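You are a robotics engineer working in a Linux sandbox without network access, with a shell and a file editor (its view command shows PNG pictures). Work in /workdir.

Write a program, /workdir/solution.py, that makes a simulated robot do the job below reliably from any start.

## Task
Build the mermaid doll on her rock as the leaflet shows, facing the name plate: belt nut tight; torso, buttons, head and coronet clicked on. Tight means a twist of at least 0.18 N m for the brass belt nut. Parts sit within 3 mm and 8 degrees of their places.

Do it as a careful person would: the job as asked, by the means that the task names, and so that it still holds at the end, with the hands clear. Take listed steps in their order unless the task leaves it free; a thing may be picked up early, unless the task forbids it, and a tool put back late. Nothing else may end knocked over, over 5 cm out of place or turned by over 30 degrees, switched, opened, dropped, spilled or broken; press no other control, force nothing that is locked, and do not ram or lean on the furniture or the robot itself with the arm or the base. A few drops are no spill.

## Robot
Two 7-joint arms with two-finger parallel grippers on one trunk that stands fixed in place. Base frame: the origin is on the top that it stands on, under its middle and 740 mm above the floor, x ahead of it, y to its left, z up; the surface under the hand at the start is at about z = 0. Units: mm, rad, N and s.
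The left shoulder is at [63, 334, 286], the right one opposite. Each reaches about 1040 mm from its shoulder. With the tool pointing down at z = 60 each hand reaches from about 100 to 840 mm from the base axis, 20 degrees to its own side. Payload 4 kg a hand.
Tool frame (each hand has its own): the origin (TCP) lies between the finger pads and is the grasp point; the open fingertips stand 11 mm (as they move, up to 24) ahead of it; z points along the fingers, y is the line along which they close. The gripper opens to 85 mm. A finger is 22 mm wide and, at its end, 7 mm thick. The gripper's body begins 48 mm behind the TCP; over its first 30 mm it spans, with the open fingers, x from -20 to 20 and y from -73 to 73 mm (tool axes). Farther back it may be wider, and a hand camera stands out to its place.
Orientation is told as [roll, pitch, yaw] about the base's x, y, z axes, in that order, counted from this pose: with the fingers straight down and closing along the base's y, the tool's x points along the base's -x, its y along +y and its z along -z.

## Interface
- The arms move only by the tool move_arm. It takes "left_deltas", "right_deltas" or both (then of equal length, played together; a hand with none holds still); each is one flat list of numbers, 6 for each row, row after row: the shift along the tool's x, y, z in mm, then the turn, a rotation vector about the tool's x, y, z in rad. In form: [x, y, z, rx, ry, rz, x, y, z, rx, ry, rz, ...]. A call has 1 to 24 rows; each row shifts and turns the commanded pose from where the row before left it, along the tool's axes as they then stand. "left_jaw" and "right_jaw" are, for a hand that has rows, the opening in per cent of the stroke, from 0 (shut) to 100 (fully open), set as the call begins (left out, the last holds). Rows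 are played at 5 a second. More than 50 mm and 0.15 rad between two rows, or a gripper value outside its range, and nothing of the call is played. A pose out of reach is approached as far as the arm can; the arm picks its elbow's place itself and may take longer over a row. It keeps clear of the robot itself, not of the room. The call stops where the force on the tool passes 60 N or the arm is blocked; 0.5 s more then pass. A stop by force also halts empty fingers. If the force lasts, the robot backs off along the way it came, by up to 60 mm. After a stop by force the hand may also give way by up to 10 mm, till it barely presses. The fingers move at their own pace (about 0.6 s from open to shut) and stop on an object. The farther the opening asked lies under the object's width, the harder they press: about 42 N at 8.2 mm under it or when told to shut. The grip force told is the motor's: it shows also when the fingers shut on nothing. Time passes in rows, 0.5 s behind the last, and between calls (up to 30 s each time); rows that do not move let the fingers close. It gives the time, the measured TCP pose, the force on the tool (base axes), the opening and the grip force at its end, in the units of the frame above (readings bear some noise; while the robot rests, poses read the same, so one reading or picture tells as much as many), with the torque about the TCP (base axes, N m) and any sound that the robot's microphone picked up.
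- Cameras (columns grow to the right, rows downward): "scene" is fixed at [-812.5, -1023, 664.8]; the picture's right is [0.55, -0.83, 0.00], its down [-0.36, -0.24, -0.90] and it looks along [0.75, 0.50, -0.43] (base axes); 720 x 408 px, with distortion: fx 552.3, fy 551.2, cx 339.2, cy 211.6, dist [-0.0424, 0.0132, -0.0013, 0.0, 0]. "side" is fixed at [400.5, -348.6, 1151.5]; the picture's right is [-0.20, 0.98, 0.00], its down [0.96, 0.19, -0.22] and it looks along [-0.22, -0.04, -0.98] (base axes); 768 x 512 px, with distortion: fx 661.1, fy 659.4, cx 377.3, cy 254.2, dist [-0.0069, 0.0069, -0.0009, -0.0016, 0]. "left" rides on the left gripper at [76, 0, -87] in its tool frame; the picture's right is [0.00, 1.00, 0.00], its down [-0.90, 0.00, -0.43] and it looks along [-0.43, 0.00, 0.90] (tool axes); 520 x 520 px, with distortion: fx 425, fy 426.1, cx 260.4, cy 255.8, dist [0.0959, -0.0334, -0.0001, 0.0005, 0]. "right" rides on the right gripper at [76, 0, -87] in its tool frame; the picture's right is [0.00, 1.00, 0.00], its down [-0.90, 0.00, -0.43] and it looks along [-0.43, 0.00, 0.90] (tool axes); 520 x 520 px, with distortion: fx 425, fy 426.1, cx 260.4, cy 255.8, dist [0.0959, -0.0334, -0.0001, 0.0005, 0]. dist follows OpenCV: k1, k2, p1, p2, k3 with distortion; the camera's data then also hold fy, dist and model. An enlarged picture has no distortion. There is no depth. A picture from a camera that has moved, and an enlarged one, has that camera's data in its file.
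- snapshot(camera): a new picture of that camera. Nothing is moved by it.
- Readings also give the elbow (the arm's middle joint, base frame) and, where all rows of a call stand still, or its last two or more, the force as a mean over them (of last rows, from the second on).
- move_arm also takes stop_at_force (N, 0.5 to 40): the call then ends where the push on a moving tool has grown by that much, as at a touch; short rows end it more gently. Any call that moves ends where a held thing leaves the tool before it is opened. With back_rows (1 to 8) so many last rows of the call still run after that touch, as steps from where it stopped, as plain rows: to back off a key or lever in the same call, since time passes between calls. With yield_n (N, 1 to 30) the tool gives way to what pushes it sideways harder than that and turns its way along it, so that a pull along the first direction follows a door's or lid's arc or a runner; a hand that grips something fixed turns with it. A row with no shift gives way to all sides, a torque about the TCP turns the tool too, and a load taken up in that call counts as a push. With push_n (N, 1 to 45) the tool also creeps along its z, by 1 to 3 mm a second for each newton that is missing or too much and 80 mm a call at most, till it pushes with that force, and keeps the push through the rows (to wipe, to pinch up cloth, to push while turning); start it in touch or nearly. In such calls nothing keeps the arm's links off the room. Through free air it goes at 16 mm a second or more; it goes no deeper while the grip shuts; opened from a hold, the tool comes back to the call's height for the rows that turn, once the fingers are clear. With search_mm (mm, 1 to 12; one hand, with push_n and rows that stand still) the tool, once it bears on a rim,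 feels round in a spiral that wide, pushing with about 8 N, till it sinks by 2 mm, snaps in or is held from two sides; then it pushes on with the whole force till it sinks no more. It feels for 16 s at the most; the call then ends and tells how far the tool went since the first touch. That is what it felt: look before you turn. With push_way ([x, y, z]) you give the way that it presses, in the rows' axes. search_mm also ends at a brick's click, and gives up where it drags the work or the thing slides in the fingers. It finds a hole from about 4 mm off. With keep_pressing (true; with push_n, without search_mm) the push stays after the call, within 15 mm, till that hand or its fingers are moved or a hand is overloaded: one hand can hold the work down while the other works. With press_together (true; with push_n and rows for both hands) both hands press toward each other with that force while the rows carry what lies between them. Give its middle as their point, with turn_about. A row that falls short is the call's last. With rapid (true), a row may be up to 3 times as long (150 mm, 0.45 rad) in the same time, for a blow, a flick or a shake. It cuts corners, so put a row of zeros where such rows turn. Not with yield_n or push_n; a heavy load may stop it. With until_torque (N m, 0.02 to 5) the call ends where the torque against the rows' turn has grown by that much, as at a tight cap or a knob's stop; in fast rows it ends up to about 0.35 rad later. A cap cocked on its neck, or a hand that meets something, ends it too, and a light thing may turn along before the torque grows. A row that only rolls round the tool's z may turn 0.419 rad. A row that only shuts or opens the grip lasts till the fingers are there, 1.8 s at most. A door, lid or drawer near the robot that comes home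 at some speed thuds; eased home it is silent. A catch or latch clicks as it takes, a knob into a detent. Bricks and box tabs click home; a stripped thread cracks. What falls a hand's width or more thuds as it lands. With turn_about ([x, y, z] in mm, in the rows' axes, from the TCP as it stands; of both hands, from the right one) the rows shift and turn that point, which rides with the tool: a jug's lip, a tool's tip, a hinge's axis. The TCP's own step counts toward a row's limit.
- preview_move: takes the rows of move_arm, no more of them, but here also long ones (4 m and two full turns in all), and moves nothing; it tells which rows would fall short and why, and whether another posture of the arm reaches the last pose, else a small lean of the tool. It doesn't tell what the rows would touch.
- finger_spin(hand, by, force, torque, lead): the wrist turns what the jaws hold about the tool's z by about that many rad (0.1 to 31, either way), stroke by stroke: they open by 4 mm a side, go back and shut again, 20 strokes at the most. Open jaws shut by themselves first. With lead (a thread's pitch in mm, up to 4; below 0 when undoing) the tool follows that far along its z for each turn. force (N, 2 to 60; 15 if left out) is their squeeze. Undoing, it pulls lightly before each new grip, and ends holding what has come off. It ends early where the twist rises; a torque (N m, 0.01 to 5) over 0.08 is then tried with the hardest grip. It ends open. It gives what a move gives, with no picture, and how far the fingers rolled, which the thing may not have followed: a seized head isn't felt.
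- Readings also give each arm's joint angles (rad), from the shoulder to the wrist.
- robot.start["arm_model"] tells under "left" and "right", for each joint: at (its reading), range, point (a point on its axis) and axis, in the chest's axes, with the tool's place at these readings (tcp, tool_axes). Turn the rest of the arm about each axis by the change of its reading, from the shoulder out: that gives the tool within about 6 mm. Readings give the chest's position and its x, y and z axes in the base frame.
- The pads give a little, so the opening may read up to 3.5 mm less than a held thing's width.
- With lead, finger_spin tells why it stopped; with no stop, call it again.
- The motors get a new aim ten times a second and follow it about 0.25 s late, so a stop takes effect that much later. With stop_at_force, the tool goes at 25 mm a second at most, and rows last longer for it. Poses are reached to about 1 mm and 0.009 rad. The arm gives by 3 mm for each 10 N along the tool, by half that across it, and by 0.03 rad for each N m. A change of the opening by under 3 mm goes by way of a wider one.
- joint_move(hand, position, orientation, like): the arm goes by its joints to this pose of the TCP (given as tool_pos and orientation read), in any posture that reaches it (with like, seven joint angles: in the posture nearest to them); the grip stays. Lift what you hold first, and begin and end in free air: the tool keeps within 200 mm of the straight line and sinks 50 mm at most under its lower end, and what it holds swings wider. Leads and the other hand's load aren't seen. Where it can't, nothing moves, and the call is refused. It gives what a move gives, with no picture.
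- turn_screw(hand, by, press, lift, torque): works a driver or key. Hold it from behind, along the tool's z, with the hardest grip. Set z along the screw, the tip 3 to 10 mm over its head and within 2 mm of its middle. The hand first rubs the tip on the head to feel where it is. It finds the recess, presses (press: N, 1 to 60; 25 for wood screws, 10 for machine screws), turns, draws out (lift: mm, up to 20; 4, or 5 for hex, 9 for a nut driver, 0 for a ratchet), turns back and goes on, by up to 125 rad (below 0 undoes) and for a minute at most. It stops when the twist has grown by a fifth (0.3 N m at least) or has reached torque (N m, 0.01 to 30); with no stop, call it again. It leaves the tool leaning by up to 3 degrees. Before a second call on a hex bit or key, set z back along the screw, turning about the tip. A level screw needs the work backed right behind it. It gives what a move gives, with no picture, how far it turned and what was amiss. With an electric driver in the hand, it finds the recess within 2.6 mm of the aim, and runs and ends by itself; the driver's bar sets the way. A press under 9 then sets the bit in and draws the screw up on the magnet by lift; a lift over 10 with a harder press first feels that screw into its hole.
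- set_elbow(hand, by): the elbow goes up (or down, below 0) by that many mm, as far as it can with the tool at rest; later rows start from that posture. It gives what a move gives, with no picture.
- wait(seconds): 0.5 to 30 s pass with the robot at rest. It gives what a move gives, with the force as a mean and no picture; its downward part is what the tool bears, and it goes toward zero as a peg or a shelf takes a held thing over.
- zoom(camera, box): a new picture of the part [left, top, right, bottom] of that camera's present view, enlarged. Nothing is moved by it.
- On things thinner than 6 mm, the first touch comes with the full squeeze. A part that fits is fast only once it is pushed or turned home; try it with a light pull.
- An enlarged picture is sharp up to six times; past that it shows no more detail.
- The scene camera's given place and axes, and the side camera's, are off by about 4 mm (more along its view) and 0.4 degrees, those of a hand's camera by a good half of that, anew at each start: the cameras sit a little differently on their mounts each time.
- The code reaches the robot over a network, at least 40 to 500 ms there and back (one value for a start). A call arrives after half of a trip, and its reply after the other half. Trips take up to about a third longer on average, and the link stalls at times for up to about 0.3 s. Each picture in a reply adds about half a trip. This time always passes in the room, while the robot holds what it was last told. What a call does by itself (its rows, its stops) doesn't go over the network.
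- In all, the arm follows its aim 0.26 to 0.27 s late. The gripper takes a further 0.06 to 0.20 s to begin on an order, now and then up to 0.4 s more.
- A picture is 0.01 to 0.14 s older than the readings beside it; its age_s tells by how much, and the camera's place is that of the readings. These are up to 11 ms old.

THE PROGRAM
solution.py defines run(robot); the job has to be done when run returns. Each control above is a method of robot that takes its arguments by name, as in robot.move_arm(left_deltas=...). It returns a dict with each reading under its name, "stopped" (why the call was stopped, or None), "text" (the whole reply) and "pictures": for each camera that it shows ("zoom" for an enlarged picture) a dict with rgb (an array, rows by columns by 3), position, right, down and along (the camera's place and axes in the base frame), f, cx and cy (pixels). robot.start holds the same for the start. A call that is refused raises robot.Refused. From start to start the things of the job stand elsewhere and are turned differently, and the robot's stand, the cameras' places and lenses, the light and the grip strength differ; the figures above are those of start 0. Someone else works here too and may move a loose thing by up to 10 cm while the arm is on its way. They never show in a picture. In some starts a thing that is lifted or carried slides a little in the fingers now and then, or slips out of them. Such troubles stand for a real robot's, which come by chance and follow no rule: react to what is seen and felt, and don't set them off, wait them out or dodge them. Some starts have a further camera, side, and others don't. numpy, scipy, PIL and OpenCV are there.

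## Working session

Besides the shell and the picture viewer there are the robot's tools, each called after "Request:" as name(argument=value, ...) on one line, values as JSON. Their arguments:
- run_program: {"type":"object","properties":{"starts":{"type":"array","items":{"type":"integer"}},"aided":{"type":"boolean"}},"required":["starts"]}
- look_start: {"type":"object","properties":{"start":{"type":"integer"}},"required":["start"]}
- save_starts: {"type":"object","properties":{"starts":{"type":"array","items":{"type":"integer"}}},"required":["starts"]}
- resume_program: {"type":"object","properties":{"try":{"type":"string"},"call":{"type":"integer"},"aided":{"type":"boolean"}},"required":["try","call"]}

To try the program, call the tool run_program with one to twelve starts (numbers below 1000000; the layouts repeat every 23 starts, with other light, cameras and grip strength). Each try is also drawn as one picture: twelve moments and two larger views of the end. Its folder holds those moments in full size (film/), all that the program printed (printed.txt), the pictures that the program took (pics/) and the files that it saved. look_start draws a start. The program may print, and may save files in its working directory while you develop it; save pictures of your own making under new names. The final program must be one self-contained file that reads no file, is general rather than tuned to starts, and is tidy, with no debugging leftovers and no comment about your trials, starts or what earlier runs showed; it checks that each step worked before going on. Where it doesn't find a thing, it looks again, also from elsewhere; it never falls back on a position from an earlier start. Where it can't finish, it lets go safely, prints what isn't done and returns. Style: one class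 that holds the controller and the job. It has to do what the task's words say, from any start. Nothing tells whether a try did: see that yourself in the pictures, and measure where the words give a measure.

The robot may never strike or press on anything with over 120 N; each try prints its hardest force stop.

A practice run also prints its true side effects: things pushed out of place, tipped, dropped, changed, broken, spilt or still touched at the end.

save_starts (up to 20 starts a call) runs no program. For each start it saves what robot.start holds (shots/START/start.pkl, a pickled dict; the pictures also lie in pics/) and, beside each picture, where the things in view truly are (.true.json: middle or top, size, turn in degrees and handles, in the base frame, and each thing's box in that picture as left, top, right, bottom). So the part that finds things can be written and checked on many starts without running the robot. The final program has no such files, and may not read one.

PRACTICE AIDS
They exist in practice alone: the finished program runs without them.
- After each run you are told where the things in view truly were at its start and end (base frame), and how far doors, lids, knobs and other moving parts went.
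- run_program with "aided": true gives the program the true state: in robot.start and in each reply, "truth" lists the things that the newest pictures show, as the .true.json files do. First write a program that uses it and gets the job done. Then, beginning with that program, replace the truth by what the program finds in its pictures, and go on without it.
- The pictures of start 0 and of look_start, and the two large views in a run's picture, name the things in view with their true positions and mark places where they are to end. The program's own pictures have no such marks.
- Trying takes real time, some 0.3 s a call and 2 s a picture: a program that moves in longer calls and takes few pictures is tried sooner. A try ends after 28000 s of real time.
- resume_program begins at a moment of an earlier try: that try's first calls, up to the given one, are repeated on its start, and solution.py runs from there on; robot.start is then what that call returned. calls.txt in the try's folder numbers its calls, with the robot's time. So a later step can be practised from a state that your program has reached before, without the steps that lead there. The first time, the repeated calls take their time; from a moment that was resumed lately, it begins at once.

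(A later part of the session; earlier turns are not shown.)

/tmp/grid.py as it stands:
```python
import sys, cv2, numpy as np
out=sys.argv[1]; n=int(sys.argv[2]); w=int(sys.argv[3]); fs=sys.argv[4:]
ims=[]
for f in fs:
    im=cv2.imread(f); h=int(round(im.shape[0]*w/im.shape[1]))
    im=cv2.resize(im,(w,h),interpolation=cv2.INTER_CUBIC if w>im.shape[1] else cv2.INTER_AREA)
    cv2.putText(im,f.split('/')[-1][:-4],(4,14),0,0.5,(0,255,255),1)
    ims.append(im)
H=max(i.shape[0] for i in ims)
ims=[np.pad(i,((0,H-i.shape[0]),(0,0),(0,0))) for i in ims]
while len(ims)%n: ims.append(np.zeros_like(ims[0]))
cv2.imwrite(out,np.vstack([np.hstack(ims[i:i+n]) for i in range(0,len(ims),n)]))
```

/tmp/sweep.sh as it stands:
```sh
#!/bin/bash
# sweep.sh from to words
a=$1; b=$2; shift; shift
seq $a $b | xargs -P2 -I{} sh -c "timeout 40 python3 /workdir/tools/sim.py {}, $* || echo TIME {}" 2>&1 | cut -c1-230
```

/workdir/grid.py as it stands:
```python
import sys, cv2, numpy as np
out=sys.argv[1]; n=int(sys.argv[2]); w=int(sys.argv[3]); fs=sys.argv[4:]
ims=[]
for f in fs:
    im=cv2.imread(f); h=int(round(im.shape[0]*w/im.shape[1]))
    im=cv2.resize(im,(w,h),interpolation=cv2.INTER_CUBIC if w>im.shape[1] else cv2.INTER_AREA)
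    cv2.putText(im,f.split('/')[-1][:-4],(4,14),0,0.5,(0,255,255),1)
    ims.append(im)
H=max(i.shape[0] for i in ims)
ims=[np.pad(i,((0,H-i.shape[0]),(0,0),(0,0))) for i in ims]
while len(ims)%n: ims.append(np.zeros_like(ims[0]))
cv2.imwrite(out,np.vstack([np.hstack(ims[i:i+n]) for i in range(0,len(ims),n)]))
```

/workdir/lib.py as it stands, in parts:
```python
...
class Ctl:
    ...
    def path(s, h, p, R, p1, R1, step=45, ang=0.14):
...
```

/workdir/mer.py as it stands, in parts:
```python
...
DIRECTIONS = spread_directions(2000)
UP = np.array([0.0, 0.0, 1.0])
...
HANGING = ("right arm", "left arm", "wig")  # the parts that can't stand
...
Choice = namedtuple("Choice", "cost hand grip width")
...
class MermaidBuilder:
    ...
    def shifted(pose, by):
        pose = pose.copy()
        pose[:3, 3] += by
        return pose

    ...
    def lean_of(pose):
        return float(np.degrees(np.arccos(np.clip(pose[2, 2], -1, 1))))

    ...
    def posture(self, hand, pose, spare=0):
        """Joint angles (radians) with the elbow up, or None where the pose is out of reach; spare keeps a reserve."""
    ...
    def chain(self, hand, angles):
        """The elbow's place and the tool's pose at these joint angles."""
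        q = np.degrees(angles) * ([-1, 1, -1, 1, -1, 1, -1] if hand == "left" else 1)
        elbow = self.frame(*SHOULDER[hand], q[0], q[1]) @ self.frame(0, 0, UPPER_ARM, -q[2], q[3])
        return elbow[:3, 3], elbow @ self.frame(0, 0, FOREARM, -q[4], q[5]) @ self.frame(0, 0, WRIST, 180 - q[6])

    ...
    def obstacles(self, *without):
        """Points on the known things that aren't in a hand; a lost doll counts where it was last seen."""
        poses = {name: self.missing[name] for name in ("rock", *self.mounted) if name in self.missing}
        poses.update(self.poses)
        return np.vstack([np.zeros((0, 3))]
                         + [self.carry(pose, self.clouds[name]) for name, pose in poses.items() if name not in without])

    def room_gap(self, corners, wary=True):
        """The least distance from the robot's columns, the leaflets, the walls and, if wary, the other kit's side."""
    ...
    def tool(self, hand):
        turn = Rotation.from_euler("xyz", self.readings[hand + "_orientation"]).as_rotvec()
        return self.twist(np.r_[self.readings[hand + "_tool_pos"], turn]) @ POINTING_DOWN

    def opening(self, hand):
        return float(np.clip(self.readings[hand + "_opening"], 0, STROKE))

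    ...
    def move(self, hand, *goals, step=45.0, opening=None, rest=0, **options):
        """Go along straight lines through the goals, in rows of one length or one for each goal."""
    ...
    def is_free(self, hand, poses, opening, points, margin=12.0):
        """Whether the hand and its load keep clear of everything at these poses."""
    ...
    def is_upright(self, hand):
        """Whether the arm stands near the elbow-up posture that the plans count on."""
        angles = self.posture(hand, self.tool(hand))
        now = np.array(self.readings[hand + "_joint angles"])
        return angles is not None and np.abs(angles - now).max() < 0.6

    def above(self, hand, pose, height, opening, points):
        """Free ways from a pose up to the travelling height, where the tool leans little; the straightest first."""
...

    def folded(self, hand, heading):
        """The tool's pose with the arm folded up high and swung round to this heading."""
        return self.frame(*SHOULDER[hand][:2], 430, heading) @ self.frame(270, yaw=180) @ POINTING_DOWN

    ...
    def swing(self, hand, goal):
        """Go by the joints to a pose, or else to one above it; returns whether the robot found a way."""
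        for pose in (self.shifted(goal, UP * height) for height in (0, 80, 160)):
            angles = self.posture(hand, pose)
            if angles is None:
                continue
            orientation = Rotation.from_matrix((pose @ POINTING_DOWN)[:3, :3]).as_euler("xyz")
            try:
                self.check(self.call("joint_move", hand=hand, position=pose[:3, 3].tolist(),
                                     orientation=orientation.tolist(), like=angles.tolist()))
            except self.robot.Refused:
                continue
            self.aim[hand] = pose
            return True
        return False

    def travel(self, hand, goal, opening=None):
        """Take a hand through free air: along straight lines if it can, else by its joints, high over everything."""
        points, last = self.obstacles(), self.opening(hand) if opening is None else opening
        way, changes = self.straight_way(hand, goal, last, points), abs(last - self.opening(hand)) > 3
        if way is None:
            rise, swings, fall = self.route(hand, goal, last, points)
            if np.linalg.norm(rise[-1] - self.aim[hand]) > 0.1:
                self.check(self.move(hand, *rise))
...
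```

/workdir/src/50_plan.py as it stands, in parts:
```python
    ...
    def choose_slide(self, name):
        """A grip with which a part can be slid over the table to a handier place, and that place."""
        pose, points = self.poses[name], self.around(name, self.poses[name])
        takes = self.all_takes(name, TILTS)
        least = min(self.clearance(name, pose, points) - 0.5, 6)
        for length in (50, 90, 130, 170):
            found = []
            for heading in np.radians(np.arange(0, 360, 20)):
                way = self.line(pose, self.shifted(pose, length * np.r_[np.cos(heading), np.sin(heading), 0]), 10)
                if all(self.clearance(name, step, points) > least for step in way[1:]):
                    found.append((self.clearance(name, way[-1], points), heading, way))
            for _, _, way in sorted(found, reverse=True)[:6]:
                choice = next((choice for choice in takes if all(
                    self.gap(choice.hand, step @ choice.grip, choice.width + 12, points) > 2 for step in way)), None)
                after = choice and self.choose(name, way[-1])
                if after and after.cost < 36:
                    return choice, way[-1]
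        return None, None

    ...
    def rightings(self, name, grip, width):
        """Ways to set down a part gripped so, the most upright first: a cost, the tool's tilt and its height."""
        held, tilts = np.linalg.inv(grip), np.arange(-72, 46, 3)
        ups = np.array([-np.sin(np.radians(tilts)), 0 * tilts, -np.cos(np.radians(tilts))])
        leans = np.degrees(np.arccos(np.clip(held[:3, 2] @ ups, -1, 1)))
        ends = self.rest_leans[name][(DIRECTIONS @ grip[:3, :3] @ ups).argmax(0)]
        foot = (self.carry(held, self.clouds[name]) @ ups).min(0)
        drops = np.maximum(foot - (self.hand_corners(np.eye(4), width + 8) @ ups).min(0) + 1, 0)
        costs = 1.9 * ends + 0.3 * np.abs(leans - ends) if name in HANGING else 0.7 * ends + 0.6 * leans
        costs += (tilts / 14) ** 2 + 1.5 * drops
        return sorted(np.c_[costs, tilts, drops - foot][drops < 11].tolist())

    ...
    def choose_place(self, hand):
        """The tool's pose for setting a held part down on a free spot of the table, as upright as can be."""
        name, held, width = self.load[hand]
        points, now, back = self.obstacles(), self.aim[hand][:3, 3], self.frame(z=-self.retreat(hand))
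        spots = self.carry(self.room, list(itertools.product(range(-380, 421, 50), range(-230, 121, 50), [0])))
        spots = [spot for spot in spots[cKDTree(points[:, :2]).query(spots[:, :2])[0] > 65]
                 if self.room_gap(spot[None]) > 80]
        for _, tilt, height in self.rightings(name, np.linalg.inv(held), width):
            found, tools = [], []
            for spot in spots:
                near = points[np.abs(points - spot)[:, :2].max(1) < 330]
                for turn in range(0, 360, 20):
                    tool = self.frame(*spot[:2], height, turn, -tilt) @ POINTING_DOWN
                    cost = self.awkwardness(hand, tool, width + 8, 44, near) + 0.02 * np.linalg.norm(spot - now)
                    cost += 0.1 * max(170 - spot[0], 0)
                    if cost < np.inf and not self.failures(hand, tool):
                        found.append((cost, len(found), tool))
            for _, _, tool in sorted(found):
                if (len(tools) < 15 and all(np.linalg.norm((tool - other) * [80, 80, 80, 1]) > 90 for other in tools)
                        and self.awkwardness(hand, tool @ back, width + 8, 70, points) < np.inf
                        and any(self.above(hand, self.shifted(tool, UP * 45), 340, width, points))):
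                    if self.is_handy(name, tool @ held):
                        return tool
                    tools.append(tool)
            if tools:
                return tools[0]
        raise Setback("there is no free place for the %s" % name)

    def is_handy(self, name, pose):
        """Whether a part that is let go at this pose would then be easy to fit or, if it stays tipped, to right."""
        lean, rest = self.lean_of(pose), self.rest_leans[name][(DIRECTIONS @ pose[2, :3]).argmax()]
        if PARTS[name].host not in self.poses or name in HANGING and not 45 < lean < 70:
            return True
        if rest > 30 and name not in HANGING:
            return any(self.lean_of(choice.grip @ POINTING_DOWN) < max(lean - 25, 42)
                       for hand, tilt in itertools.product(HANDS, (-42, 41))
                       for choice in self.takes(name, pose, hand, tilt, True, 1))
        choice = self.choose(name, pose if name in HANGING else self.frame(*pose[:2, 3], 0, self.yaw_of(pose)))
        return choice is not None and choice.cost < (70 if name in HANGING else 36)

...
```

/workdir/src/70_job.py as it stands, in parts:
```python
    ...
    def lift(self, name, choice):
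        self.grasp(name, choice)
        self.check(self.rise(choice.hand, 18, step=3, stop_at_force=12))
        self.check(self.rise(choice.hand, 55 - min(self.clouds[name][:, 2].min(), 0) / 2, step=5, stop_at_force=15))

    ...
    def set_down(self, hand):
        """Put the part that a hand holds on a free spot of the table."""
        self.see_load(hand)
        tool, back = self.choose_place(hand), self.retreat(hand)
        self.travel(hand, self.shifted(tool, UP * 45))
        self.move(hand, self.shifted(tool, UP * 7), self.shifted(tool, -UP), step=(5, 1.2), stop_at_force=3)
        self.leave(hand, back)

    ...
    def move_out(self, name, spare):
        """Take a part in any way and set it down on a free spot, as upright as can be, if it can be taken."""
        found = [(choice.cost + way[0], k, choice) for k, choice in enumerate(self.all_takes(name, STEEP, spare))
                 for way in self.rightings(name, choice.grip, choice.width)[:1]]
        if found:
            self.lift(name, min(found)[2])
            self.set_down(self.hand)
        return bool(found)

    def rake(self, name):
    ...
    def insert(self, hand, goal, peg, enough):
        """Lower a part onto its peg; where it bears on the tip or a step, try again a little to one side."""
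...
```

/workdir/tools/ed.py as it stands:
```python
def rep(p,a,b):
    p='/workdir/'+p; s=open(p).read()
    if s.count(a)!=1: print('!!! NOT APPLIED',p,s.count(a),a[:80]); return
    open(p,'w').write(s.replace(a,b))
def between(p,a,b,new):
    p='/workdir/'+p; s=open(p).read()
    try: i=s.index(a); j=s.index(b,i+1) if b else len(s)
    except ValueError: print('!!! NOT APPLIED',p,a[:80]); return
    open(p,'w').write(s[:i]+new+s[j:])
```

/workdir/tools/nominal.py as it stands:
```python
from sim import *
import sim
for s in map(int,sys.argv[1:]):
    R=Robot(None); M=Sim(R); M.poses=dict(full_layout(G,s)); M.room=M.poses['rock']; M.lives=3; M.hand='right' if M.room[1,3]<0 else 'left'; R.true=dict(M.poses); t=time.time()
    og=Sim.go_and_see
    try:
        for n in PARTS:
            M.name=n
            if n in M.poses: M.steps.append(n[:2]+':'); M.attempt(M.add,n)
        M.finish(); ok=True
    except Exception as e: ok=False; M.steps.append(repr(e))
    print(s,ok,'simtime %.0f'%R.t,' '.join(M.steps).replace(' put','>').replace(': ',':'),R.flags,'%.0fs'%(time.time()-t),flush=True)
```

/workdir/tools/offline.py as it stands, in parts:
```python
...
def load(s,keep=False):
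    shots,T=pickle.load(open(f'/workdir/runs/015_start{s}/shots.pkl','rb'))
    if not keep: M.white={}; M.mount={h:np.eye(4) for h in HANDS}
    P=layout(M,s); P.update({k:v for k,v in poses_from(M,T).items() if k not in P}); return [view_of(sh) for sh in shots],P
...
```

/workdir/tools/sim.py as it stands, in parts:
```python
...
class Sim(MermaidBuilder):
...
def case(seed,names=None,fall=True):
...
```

```bash
cd /workdir/tools; python3 - <<'E'
from ed import rep
# D
rep('src/50_plan.py','''        spots = [spot for spot in spots[cKDTree(points[:, :2]).query(spots[:, :2])[0] > 65]
                 if self.room_gap(spot[None]) > 80]
''','''        spots = [(spot, min(gap, self.room_gap(spot[None]) - 15))
                 for spot, gap in zip(spots, cKDTree(points[:, :2]).query(spots[:, :2])[0])]
        spots = [(spot, gap) for spot, gap in spots if gap > 65 and (spot[0] > 130 or abs(spot[1]) > 450)]
''')
rep('src/50_plan.py','''            for spot in spots:
                near =''','''            for spot, gap in spots:
                near =''')
rep('src/50_plan.py','''cost += 0.1 * max(170 - spot[0], 0)''','''cost += 0.1 * max(170 - spot[0], 0) + 0.08 * max(130 - gap, 0)''')
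rep('src/50_plan.py','''        costs = 1.9 * ends + 0.3 * np.abs(leans - ends) if name in HANGING else 0.7 * ends + 0.6 * leans
''','''        costs = np.array((1.9, 0.3) if name in HANGING else (1.3, 0.6)) @ [ends, np.abs(leans - ends)]
''')
rep('src/50_plan.py','''name in HANGING and not 45 < lean < 70:
            return True
        if rest > 30 and name not in HANGING:''','''name in HANGING and lean < 45:
            return True
        if (lean > 70) if name in HANGING else (rest > 30):''')
# E
rep('src/70_job.py','''        if found:
            self.lift(name, min(found)[2])
            self.set_down(self.hand)
        return bool(found)
''','''        for _, _, choice in sorted(found)[:12]:
            over = self.shifted(self.poses[name] @ choice.grip, UP * 70)
            if any(self.above(choice.hand, over, 340, choice.width + 12, self.obstacles())):
                self.lift(name, choice)
                self.set_down(choice.hand)
                return True
        return False
''')
# F
rep('src/40_moves.py','''        """Go by the joints to a pose, or else to one above it; returns whether the robot found a way."""''',
'''        """Go by the joints to a pose or one above it, or else slowly along their arc; returns whether it worked."""''')
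rep('src/40_moves.py','''            self.aim[hand] = pose
            return True
        return False
''','''            self.aim[hand] = pose
            return True
        if not self.is_upright(hand) or self.posture(hand, goal) is None:
            return False
        ends = [self.posture(hand, pose) for pose in (self.tool(hand), goal)]
        arc = [self.chain(hand, angles)[1] for angles in np.linspace(*ends, 16)[1:]]
        if self.is_free(hand, arc, self.opening(hand), self.obstacles(), 5):
            self.move(hand, *arc, stop_at_force=15, rest=2)
            self.aim[hand] = self.tool(hand)
        return np.linalg.norm((self.aim[hand] - goal) * [80, 80, 80, 1]) < 20
''')
E
cd ..; python3 build.py; awk 'length>120' mer.py; (time /tmp/sweep.sh 100 139) 2>&1 | tail -45
```

```text
ok   100 L17 urchin table gap 25 at [-120.  103.] | . <0> L0/7 put0 |  1s
ok   101 L7 starfish table gap 19 at [-229.   19.] | . <180> R41/76 set . <0> R0/7 put0 |  2s
ok   103 L12 coral table gap 24 at [-191.  -44.] | . <88> L30/16 set . <0> L-6/16 put6 |  3s
ok   102 L10 seaweed table gap 29 at [-159.   -4.] | . <91> R15/17 set . <0> R-38/18 slid R0/10 put0 |  4s
ok   105 L6 purple ta rock gap 2 at [-55.  -4.] | . <126> L0/202 set . <73> R47/31 set R-6/7 put6 |  3s
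ok   104 L16 fin rock gap 21 at [-17.  82.] | . <177> L47/23 set . <0> R34/27 put34 |  4s
ok   106 L12 blue tail table gap 24 at [-179.  170.] | . <0> L0/8 put0 |  1s
ok   108 L0 green tai table gap 60 at [-203.   60.] | . <180> R47/22 set . <0> R-6/12 put6 |  5s
ok   109 L12 frill table gap 2 at [-116.   67.] | . <0> L0/7 put0 |  1s
ok   107 L2 teal tail table gap 2 at [-142.   30.] | . <71> gree:L0/5 slid gree:L-6/4 slid gree:L-12/6 slid L0/204 set . <0> L-26/17 put26 | UNREACH@leave>let_go:0 UNREACH@grasp>travel:0 wide@travel>swing:239 11s
ok   110 L13 nut table gap 60 at [-265.   72.] | . <90> R-30/19 set . <0> L0/10 put0 |  2s
ok   111 L10 torso tray gap 3 at [120.  57.] | . <82> L15/71 set L0/6 put0 |  3s
ok   113 L6 left arm tray gap 2 at [244.  87.] | . <60> L41/64 put20 |  1s
ok   112 L4 right arm tray gap 2 at [155.  17.] | . <60> L0/14 set . <60> R41/41 put20 |  6s
ok   114 L3 right but tray gap 41 at [  99. -104.] | . <89> L0/7 set . <0> R-6/11 put6 |  3s
ok   115 L14 left butt rock gap 2 at [ 92. -22.] | . <89> RAKE . <89> L41/20 set . <0> L0/10 put0 |  8s
ok   116 L5 necklace rock gap 2 at [47. 17.] | . . . <180> L-60/54 set . <0> L0/17 put0 | HIT seaweed@grasp>grasp:-3 HIT seaweed@move_out>lift:-3 8s
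ok   117 L3 head tray gap 6 at [188. -61.] | . <85> L0/18 set . <0> L0/13 put0 |  6s
ok   118 L8 wig tray gap 2 at [166. -14.] | . <90> R0/11 set[46. 58. 67.] . <46> L0/5 set[-0. 56. 83.] . <46> R47/33 put1 |  16s
ok   120 L7 urchin table gap 40 at [-360.  203.] | . <0> L0/6 put0 |  1s
ok   119 L9 coronet rock gap 2 at [74. -1.] | . <180> R-52/88 set . <83> L41/19 set . <0> L0/4 put0 | HIT seaweed@move_out>lift:-3 15s
ok   121 L6 starfish table gap 17 at [-172.  -81.] | . <0> R0/9 put0 |  1s
ok   123 L0 coral table gap 39 at [-211. -165.] | . <94> RAKE . <94> L-60/39 set . <0> L-12/20 put12 |  3s
FAIL 122 L19 seaweed table gap 10 at [-257. -117.] | . <95> cora:L34/27 slid cora:R-26/17 slid L41/46 set . <95> L41/29 set . <95> L30/16 set . <95> L30/16 set !there is no free grip on the seaweed. . <95> L30/16 set . <95> L30/16
ok   125 L10 purple ta table gap 2 at [-121.  -13.] | . <72> gree:L0/3 slid gree:R0/5 slid gree:R0/4 slid L-60/201 set R0/8 put0 |  12s
ok   126 L6 blue tail rock gap 2 at [-39.  15.] | . <180> L15/27 set . <180> R47/21 set . <71> R-30/16 set . <0> R-12/12 put12 |  8s
TIME 124
ok   128 L16 green tai table gap 60 at [-186.   98.] | . <77> R-30/17 set R-6/6 put6 |  2s
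ok   129 L12 frill table gap 60 at [-178.  112.] | . <0> L0/4 put0 |  1s
ok   127 L11 teal tail table gap 3 at [-233.   84.] | . <180> L47/26 set . <71> R0/9 set . <0> R-12/12 put12 |  7s
ok   130 L16 nut table gap 60 at [-317.   81.] | . <0> L0/4 put0 |  1s
ok   131 L10 torso tray gap 4 at [155.  63.] | . <87> L30/30 set . <0> R0/11 put0 |  3s
ok   133 L12 left arm tray gap 2 at [181.  27.] | . <60> L0/30 set . <60> R41/48 put19 |  5s
ok   132 L19 right arm rock gap 18 at [83. 57.] | . <60> RAKE . <60> L-42/47 put19 |  9s
ok   135 L10 left butt tray gap 52 at [161. -52.] | . <0> L0/6 put0 |  1s
ok   134 L18 right but table gap 8 at [129.  -9.] | . <89> L0/24 set . <0> R-6/11 put6 |  3s
ok   136 L22 necklace tray gap 60 at [ 208. -126.] | . <180> R47/23 set . <0> R0/8 put0 |  2s
ok   137 L11 head tray gap 5 at [189. -30.] | . <85> L0/3 set . <0> L0/7 put0 |  14s
ok   138 L14 wig rock gap 18 at [-49.  46.] | . <89> RAKE . <89> R15/219 set[ -4. -18.  98.] . <46> R-15/24 put31 |  13s
ok   139 L10 coronet table gap 2 at [130.  -9.] | . <83> RAKE . <83> L-15/43 set . <0> L0/4 put0 |  6s

real	2m39.683s
user	5m7.847s
sys	0m2.775s
```

```bash
cd /workdir/tools; sed -n 150,200p sim.py; cat > /tmp/s1.py <<'E'
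import sys; sys.path.insert(0,'/workdir/tools')
import sim; from sim import *
old=Sim.choose_place
def cp(s,hand):
    name,held,width=s.load[hand]; r=s.rightings(name,np.linalg.inv(held),width); t=time.time(); T=old(s,hand)
    P=T@held; print('  rightings',np.round(r[:3],1).tolist(),'chosen tilt %.0f lean %.0f rest %.0f'%(np.degrees(np.arcsin(-T[2,0])),s.lean_of(P),s.rest_leans[name][(DIRECTIONS@P[2,:3]).argmax()]),T[:3,3],'%.1fs'%(time.time()-t),s.steps[-3:],flush=True); return T
Sim.choose_place=cp
case(int(sys.argv[1]))
E
(timeout 25 python3 /tmp/s1.py 122 | cut -c1-250 | head -6) & (timeout 60 python3 /tmp/s1.py 124 | cut -c1-330 | head -8); wait
```

```text
        R.true[name]=last; where+=' gap %.0f at %s'%(M.clearance(name,last,pts),M.carry(np.linalg.inv(M.room),last[:3,3])[:2])
    t=time.time()
    try: ok=M.attempt(M.add,name)
    except TimeoutError: ok=False
    except Exception: ok=False; M.steps.append(traceback.format_exc()[-600:])
    print('%s %d L%d %s %s | %s | %s %.0fs'%('ok  ' if ok else 'FAIL',seed,s,name[:9],where,' '.join(M.steps),' '.join(R.flags),time.time()-t),flush=True)
    return M
if __name__=='__main__':
    a=sys.argv[1:]; fall=os.environ.get('FALL','1')=='1'
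    for seed in (range(int(a[0]),int(a[1])) if ',' not in a[0] else map(int,a[0].strip(',').split(','))):
        case(seed,[n for n in PARTS if any(w in n for w in a[2:])],fall)
  rightings [[132.4, 42.0, 26.7], [132.6, 39.0, 28.7], [133.2, 36.0, 32.1]] chosen tilt 42 lean 94 rest 95 [244. 390.  27.] 0.1s ['cora:R-26/17', 'slid', 'L41/46']
  rightings [[27.3, -45.0, 25.7], [28.1, -48.0, 25.2], [29.0, -51.0, 24.6]] chosen tilt 39 lean 93 rest 95 [244. 390.  27.] 0.2s ['.', '<95>', 'L41/29']
  rightings [[33.2, -54.0, 23.9], [34.1, -57.0, 23.2], [35.0, -60.0, 22.5]] chosen tilt 30 lean 95 rest 95 [244. 390.  28.] 0.2s ['.', '<95>', 'L30/16']
  rightings [[33.2, -54.0, 23.9], [34.1, -57.0, 23.2], [35.0, -60.0, 22.5]] chosen tilt 30 lean 95 rest 95 [244. 390.  28.] 0.2s ['.', '<95>', 'L30/16']
  rightings [[33.2, -54.0, 23.9], [34.1, -57.0, 23.2], [35.0, -60.0, 22.5]] chosen tilt 30 lean 95 rest 95 [244. 390.  28.] 0.2s ['.', '<95>', 'L30/16']
  rightings [[33.2, -54.0, 23.9], [34.1, -57.0, 23.2], [35.0, -60.0, 22.5]] chosen tilt 30 lean 95 rest 95 [244. 390.  28.] 0.2s ['.', '<95>', 'L30/16']
  rightings [[12.8, 45.0, 25.8], [13.3, 42.0, 26.9], [13.8, 39.0, 27.9]] chosen tilt 45 lean 2 rest 2 [ 165. -224.   26.] 6.8s ['.', '<0>', 'R47/26']
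  rightings [[3.8, -12.0, 27.4], [4.6, -15.0, 26.7], [4.7, -18.0, 28.6]] chosen tilt -12 lean 3 rest 2 [ 214. -232.   27.] 2.6s ['R47/26', 'set', 'L-15/12']
ok   124 L20 fin rock gap 2 at [-32. -60.] | . <0> RAKE . <0> RAKE . <0> R47/26 set L-15/12 set R34/30 put34 | ROOM@go_and_see>travel:-5 ROOM@travel>swing:-5 40s
```

```bash
cd /workdir; ls shots | head -30 | tr '\n' ' '; ls shots/1 shots/1/pics; python3 grid.py /tmp/g.png 2 700 $(ls shots/*/pics/*side.png | head -4); ls shots/*/pics/*side.png | head -4
```

```text
0 1 10 11 12 13 14 15 16 17 18 19 2 20 21 22 3 4 5 6 7 8 9 shots/1:
pics
start.pkl

shots/1/pics:
000_left.json
000_left.png
000_left.true.json
000_right.json
000_right.png
000_right.true.json
000_scene.json
000_scene.png
000_scene.true.json
000_side.json
000_side.png
000_side.true.json
shots/0/pics/000_side.png
shots/1/pics/000_side.png
shots/10/pics/000_side.png
shots/11/pics/000_side.png
```

View /tmp/g.png

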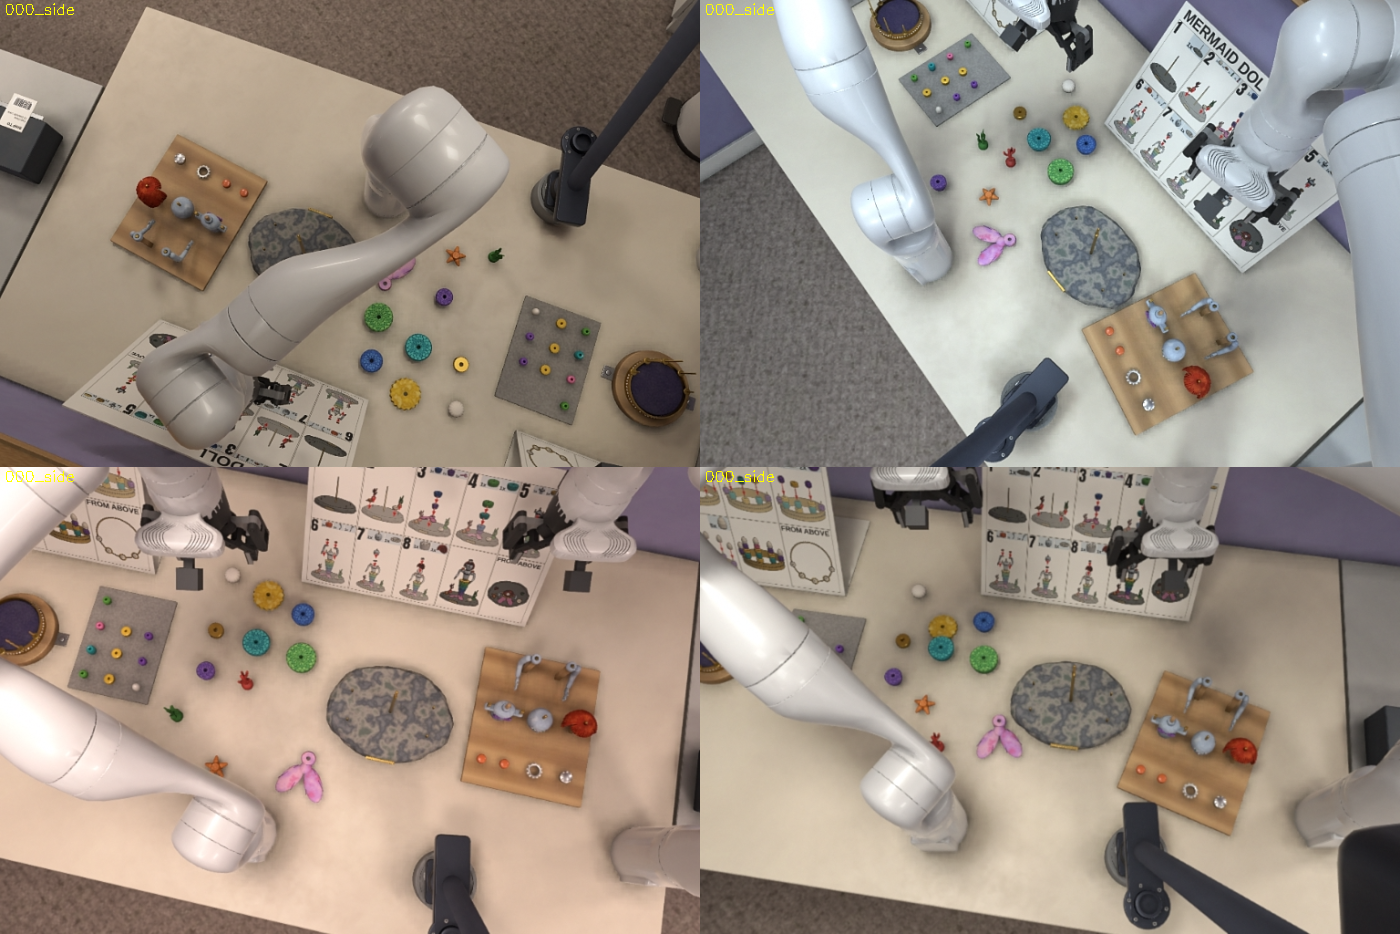

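```bash
cd /workdir/tools; python3 - <<'E'
from ed import rep
rep('src/50_plan.py','range(-230, 121, 50)','range(-230, 271, 50)')
rep('src/50_plan.py','''        spots = [(spot, min(gap, self.room_gap(spot[None]) - 15))
                 for spot, gap in zip(spots, cKDTree(points[:, :2]).query(spots[:, :2])[0])]
        spots = [(spot, gap) for spot, gap in spots if gap > 65 and (spot[0] > 130 or abs(spot[1]) > 450)]
''','''        gaps = np.minimum(cKDTree(points[:, :2]).query(spots[:, :2])[0],
                          [self.room_gap(spot[None]) - 15 for spot in spots])
''')
rep('src/50_plan.py','''            for spot, gap in spots:
''','''            for spot, gap in zip(spots[gaps > 65], gaps[gaps > 65]):
''')
rep('src/50_plan.py','''cost += 0.1 * max(170 - spot[0], 0) + 0.08 * max(130 - gap, 0)''','''cost += 0.25 * max(170 - spot[0], 0) * (abs(spot[1]) < 450) + 0.08 * max(130 - gap, 0)''')
E
cd ..; python3 build.py; awk 'length>120' mer.py; (time /tmp/sweep.sh 120 159) 2>&1 | tail -45
```

```text
ok   121 L6 starfish table gap 17 at [-172.  -81.] | . <0> R0/9 put0 |  1s
ok   120 L7 urchin table gap 40 at [-360.  203.] | . <0> L0/6 put0 |  1s
ok   123 L0 coral table gap 39 at [-211. -165.] | . <94> RAKE . <94> L-60/39 set . <0> L-12/20 put12 |  3s
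ok   122 L19 seaweed table gap 10 at [-257. -117.] | . <95> cora:L34/27 slid cora:R-26/17 slid L41/46 set . <95> L41/29 set . <0> R0/9 put0 | ROOM@park>travel:-3 UNREACH@park>travel:0 ROOM@travel>swing:-11 wide@travel>swing:603 7s
ok   125 L10 purple ta table gap 2 at [-121.  -13.] | . <72> gree:L0/3 slid gree:R0/5 slid gree:R0/4 slid L-60/201 set R0/8 put0 |  12s
ok   126 L6 blue tail rock gap 2 at [-39.  15.] | . <180> L15/27 set . <71> R0/9 set . <0> R0/5 put0 |  4s
ok   124 L20 fin rock gap 2 at [-32. -60.] | . <0> RAKE . <0> RAKE . <0> R47/26 set R34/36 put34 | ROOM@go_and_see>travel:-5 ROOM@travel>swing:-5 28s
ok   127 L11 teal tail table gap 3 at [-233.   84.] | . <180> L47/26 set . <71> R0/11 set . <0> R0/4 put0 |  7s
ok   129 L12 frill table gap 60 at [-178.  112.] | . <0> L0/4 put0 |  1s
ok   128 L16 green tai table gap 60 at [-186.   98.] | . <77> R-30/17 set R-6/6 put6 |  2s
ok   130 L16 nut table gap 60 at [-317.   81.] | . <0> L0/4 put0 |  1s
ok   131 L10 torso tray gap 4 at [155.  63.] | . <87> L30/30 set . <0> R0/4 put0 |  3s
ok   133 L12 left arm tray gap 2 at [181.  27.] | . <60> L0/30 set . <60> R41/48 put19 |  5s
ok   132 L19 right arm rock gap 18 at [83. 57.] | . <60> RAKE . <60> L-42/47 put19 |  10s
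ok   135 L10 left butt tray gap 52 at [161. -52.] | . <0> L0/6 put0 |  2s
ok   134 L18 right but table gap 8 at [129.  -9.] | . <89> L0/24 set . <0> R-6/11 put6 |  4s
ok   136 L22 necklace tray gap 60 at [ 208. -126.] | . <180> R47/23 set . <0> R0/8 put0 |  2s
ok   137 L11 head tray gap 5 at [189. -30.] | . <85> L0/3 set . <0> R0/8 put0 |  6s
ok   139 L10 coronet table gap 2 at [130.  -9.] | . <83> RAKE . <83> L-15/43 set . <0> R0/5 put0 |  6s
ok   140 L14 urchin rock gap 14 at [-8. 30.] | . <180> L47/23 set . <0> R0/5 put0 |  2s
ok   138 L14 wig rock gap 18 at [-49.  46.] | . <89> RAKE . <89> R15/219 set[ -4. -18.  98.] . <46> R-15/24 put31 |  13s
ok   141 L8 starfish rock gap 9 at [-94. -28.] | . <0> L-15/27 set L-12/24 put12 |  2s
ok   142 L0 seaweed table gap 60 at [-290. -119.] | . <96> L15/17 set . <0> R24/28 put24 |  2s
ok   143 L21 coral table gap 18 at [-191.    1.] | . <89> L30/32 set R-6/12 put6 |  2s
ok   144 L7 fin table gap 27 at [-167. -111.] | . <177> L47/25 set . <0> R34/27 put34 |  3s
ok   145 L12 purple ta table gap 27 at [-246.    7.] | . <180> R-30/17 set . <73> R-15/7 set . <0> R0/5 put0 |  4s
ok   146 L20 blue tail table gap 2 at [-99.  73.] | . <180> R30/22 set . <71> R0/7 set . <0> R-6/15 put6 |  5s
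ok   147 L1 teal tail table gap 10 at [-10. 127.] | . <71> L0/5 set . <0> R0/8 put0 |  3s
ok   148 L2 green tai table gap 56 at [-142.  121.] | . <77> R0/3 set . <0> R-6/11 put6 |  3s
ok   149 L7 frill table gap 5 at [-234.  181.] | . <180> R47/26 set . <0> R-12/11 put12 |  3s
ok   150 L12 nut rock gap 2 at [-46.  24.] | . <90> RAKE . <90> L15/14 set . <0> L0/12 put0 |  8s
ok   151 L16 torso rock gap 24 at [67. 70.] | . <87> RAKE . <87> L15/38 set . <0> L0/6 put0 |  11s
ok   152 L15 right arm tray gap 2 at [189. 100.] | . <96> RAKE . <96> R15/20 set . <60> R0/10 set . <60> R41/49 put19 | HIT tray@rake>rake:-3 11s
ok   153 L16 left arm tray gap 2 at [173. -53.] | . <96> L15/25 set . <60> R0/14 set . <60> R41/43 put20 |  7s
ok   154 L6 right but table gap 49 at [-40. 155.] | . <89> R-15/10 set . <0> R-6/12 put6 |  3s
ok   156 L22 necklace tray gap 49 at [223. -81.] | . <180> R41/24 set . <0> R0/8 put0 |  2s
ok   157 L0 head table gap 2 at [133. 111.] | . <85> R-30/28 set . <0> R0/4 put0 |  3s
ok   158 L9 wig tray gap 12 at [265.  22.] | . <90> L-30/222 set[46. 58. 67.] . <46> L-15/19 put31 |  9s
ok   159 L20 coronet table gap 29 at [117. -95.] | . <83> R15/28 set . <0> R0/4 put0 |  2s
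TIME 155

real	2m38.373s
user	4m57.972s
sys	0m2.999s
```

```bash
cd /workdir/tools; cat >> /tmp/s1.py <<'E'
E
sed -i 's/^case(int(sys.argv\[1\]))$/oldr=Sim.route\ndef rt(s,hand,goal,o,p):\n    n=len(s.robot.flags); r=oldr(s,hand,goal,o,p); T=s.aim[hand]\n    if not any(s.above(hand,T,400,s.opening(hand),p)): print("  NO RISE",hand,T[:3,3],T[:3,2]*100,s.opening(hand),s.gap(hand,T,s.opening(hand),p),s.room_gap(s.hand_corners(T,s.opening(hand))),s.steps[-3:])\n    return r\nSim.route=rt\ncase(int(sys.argv[1]))/' /tmp/s1.py; (timeout 25 python3 /tmp/s1.py 122 | cut -c1-250 | head -6) & (timeout 100 python3 /tmp/s1.py 155 | cut -c1-330 | head -8); wait
```

```text
  NO RISE right [142. 436.  97.] [-29.  33. -90.] 29.0 -1.8539775116737758 -1.8539775116737758 ['cora:R-26/17', 'slid', 'L41/46']
  rightings [[132.4, 42.0, 26.7], [132.6, 39.0, 28.7], [133.2, 36.0, 32.1]] chosen tilt 42 lean 94 rest 95 [244. 390.  27.] 0.2s ['cora:R-26/17', 'slid', 'L41/46']
  rightings [[27.3, -45.0, 25.7], [28.1, -48.0, 25.2], [29.0, -51.0, 24.6]] chosen tilt -45 lean 9 rest 2 [ 488. -307.   26.] 0.5s ['.', '<95>', 'L41/29']
ok   122 L19 seaweed table gap 10 at [-257. -117.] | . <95> cora:L34/27 slid cora:R-26/17 slid L41/46 set . <95> L41/29 set . <0> R0/9 put0 | ROOM@park>travel:-3 UNREACH@park>travel:0 ROOM@travel>swing:-11 wide@travel>swing:603 7s
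```

```bash
cd /workdir/tools; python3 - <<'E'
from ed import rep
rep('src/40_moves.py','''    def folded(self, hand, heading):''','''    def is_open(self, hand, pose, rise, opening, points):
        """Whether a hand that has risen straight by so much from a pose finds a free way on up."""
        return any(self.above(hand, self.shifted(pose, UP * rise), 340, opening, points))

    def folded(self, hand, heading):''')
rep('src/50_plan.py','''any(self.above(hand, self.shifted(tool, UP * 45), 340, width, points))):''','''self.is_open(hand, tool, 45, width, points)):''')
rep('src/70_job.py','''            over = self.shifted(self.poses[name] @ choice.grip, UP * 70)
            if any(self.above(choice.hand, over, 340, choice.width + 12, self.obstacles())):''','''            if self.is_open(choice.hand, self.poses[name] @ choice.grip, 70, choice.width + 12, self.obstacles()):''')
rep('src/50_plan.py','''                choice = next((choice for choice in takes if all(
                    self.gap(choice.hand, step @ choice.grip, choice.width + 12, points) > 2 for step in way)), None)
''','''                choice = next((Choice(cost, hand, grip, width) for cost, hand, grip, width in takes
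                               if all(self.gap(hand, step @ grip, width + 12, points) > 2 for step in way)
                               and self.is_open(hand, way[-1] @ grip, 70, width + 12, points)), None)
''')
E
cd ..; python3 build.py; awk 'length>120' mer.py; cd tools; cat > /tmp/s2.py <<'E'
import sys,signal; sys.path.insert(0,'/workdir/tools')
from sim import *
def h(*a):
    f=a[1]; names=[]
    while f: names.append(f.f_code.co_name); s=f.f_locals.get('self',None) or locals().get('s'); f=f.f_back
    print(names[:9],s.steps,flush=True); raise TimeoutError
signal.signal(signal.SIGALRM,h); signal.alarm(25)
case(int(sys.argv[1]))
E
(timeout 40 python3 /tmp/s2.py 155 | cut -c1-400) & (timeout 40 python3 sim.py 122,107 | cut -c1-300); wait
```

```text
ok   122 L19 seaweed table gap 10 at [-257. -117.] | . <95> cora:L34/27 slid cora:R-32/20 slid L41/46 set . <95> L41/29 set . <0> R0/9 put0 |  8s
ok   107 L2 teal tail table gap 2 at [-142.   30.] | . <71> gree:L0/5 slid gree:L-6/5 slid gree:L-12/6 slid L0/204 set . <0> L-26/17 put26 |  11s
['_amax', 'hand_gap', 'gap', 'awkwardness', 'choose_poke', 'rakes', 'rake', 'rake', 'take'] ['.', '.', '.', '<0>']
FAIL 155 L2 left butt rock gap 2 at [19. 14.] | . . . <0> |  25s
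```

```bash
cd /workdir/tools; (timeout 200 python3 nominal.py 0 8 20 1 2>&1 | cut -c1-420) & (timeout 200 python3 nominal.py 2 22 16 3 2>&1 | cut -c1-420); wait; cd ..; python3 -m pyflakes mer.py 2>&1 | head
```

```text
2 True simtime 1013 ur:R12/16>12 st:L-12/27>12 se:R6/28>6 co:L-26/24>26 fi:L0/13 slid R34/30>34 pu:R24/16>24 bl:R-6/14>6 te:R12/15>12 gr:R12/15>12 fr:R0/9>0 nu:R0/8>0 to:R0/6>0 ri:R0/13>0 le:R0/11>0 ri:R0/11>0 le:R0/7>0 ne:R0/10>0 he:R-12/14>12 wi:R0/8>0 co:R0/4>0 ['LOADHIT tray@take>lift:-2'] 19s
22 True simtime 999 ur:R12/16>12 st:L12/32>12 se:R12/29>12 co:L-26/25>26 fi:L0/5 slid R34/30>34 pu:R12/16>12 bl:R-6/14>6 te:R12/15>12 gr:R12/15>12 fr:R0/9>0 nu:R0/8>0 to:R0/6>0 ri:R0/13>0 le:R0/11>0 ri:R0/11>0 le:R0/7>0 ne:R0/10>0 he:R-12/14>12 wi:R0/8>0 co:R0/4>0 ['LOADHIT tray@take>lift:-2'] 19s
16 True simtime 908 ur:L0/5>0 st:R-32/48 slid R-6/15>6 se:R-26/23>26 co:R-12/13>12 fi:R-26/25>26 pu:L-6/12>6 bl:L0/5>0 te:L0/4>0 gr:L0/4>0 fr:L0/4>0 nu:L0/4>0 to:L0/5>0 ri:L0/12>0 le:L0/12>0 ri:L0/7>0 le:L0/7>0 ne:L0/9>0 he:L-12/14>12 wi:L0/9>0 co:L0/4>0 ['LOADHIT tray@take>lift:-2'] 14s
3 True simtime 893 ur:L0/7>0 st:R0/13>0 se:R-26/20>26 co:R-12/12>12 fi:R-26/24>26 pu:R-26/14>26 bl:R0/6>0 te:L0/7>0 gr:L0/5>0 fr:L0/4>0 nu:L0/4>0 to:L0/5>0 ri:L0/12>0 le:L0/12>0 ri:L0/11>0 le:L0/14>0 ne:L12/25>12 he:L-12/14>12 wi:L0/9>0 co:L0/8>0 ['LOADHIT tray@take>lift:-2'] 14s
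0 True simtime 1016 ur:R12/15>12 st:L-12/27>12 se:R12/29>12 co:L24/18 slid L-12/22>12 fi:R34/33>34 pu:R24/17>24 bl:R-6/14>6 te:R-6/13>6 gr:R12/15>12 fr:R0/9>0 nu:R0/8>0 to:R0/6>0 ri:R0/13>0 le:R0/11>0 ri:R6/13>6 le:R0/7>0 ne:R0/10>0 he:R-12/14>12 wi:R0/8>0 co:R0/4>0 ['LOADHIT tray@take>lift:-2'] 19s
8 True simtime 1072 ur:R12/16>12 st:L-12/28>12 se:L12/12 slid R12/34>12 co:L24/33>24 fi:L0/5 slid R34/34>34 pu:R12/15>12 bl:R-6/14>6 te:R-6/12>6 gr:R12/15>12 fr:R0/9>0 nu:R0/10>0 to:R0/6>0 ri:R0/13>0 le:R0/12>0 ri:R-6/12>6 le:R0/7>0 ne:R0/10>0 he:R-12/14>12 wi:R0/9>0 co:R0/4>0 ['LOADHIT tray@take>lift:-2'] 24s
20 True simtime 999 ur:R12/15>12 st:L-12/30>12 se:R12/31>12 co:L-12/20>12 fi:L0/10 slid R34/34>34 pu:R24/16>24 bl:R-6/14>6 te:R12/15>12 gr:R12/15>12 fr:R0/10>0 nu:R0/8>0 to:R0/6>0 ri:R0/13>0 le:R0/11>0 ri:R0/10>0 le:R0/7>0 ne:R0/10>0 he:R-12/14>12 wi:R0/8>0 co:R0/4>0 ['LOADHIT tray@take>lift:-2'] 18s
1 True simtime 932 ur:L0/5>0 st:R0/10>0 se:L0/20>0 co:L12/14>12 fi:R-26/28>26 pu:R-26/14>26 bl:R-6/7>6 te:L0/7>0 gr:L0/5>0 fr:L0/5>0 nu:L0/4>0 to:L0/4>0 ri:L0/11>0 le:L0/11>0 ri:L0/7>0 le:L0/7>0 ne:L0/10>0 he:L-12/14>12 wi:L0/8>0 co:L0/4>0 ['LOADHIT tray@take>lift:-2'] 14s
python3.13: No module named pyflakes
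```

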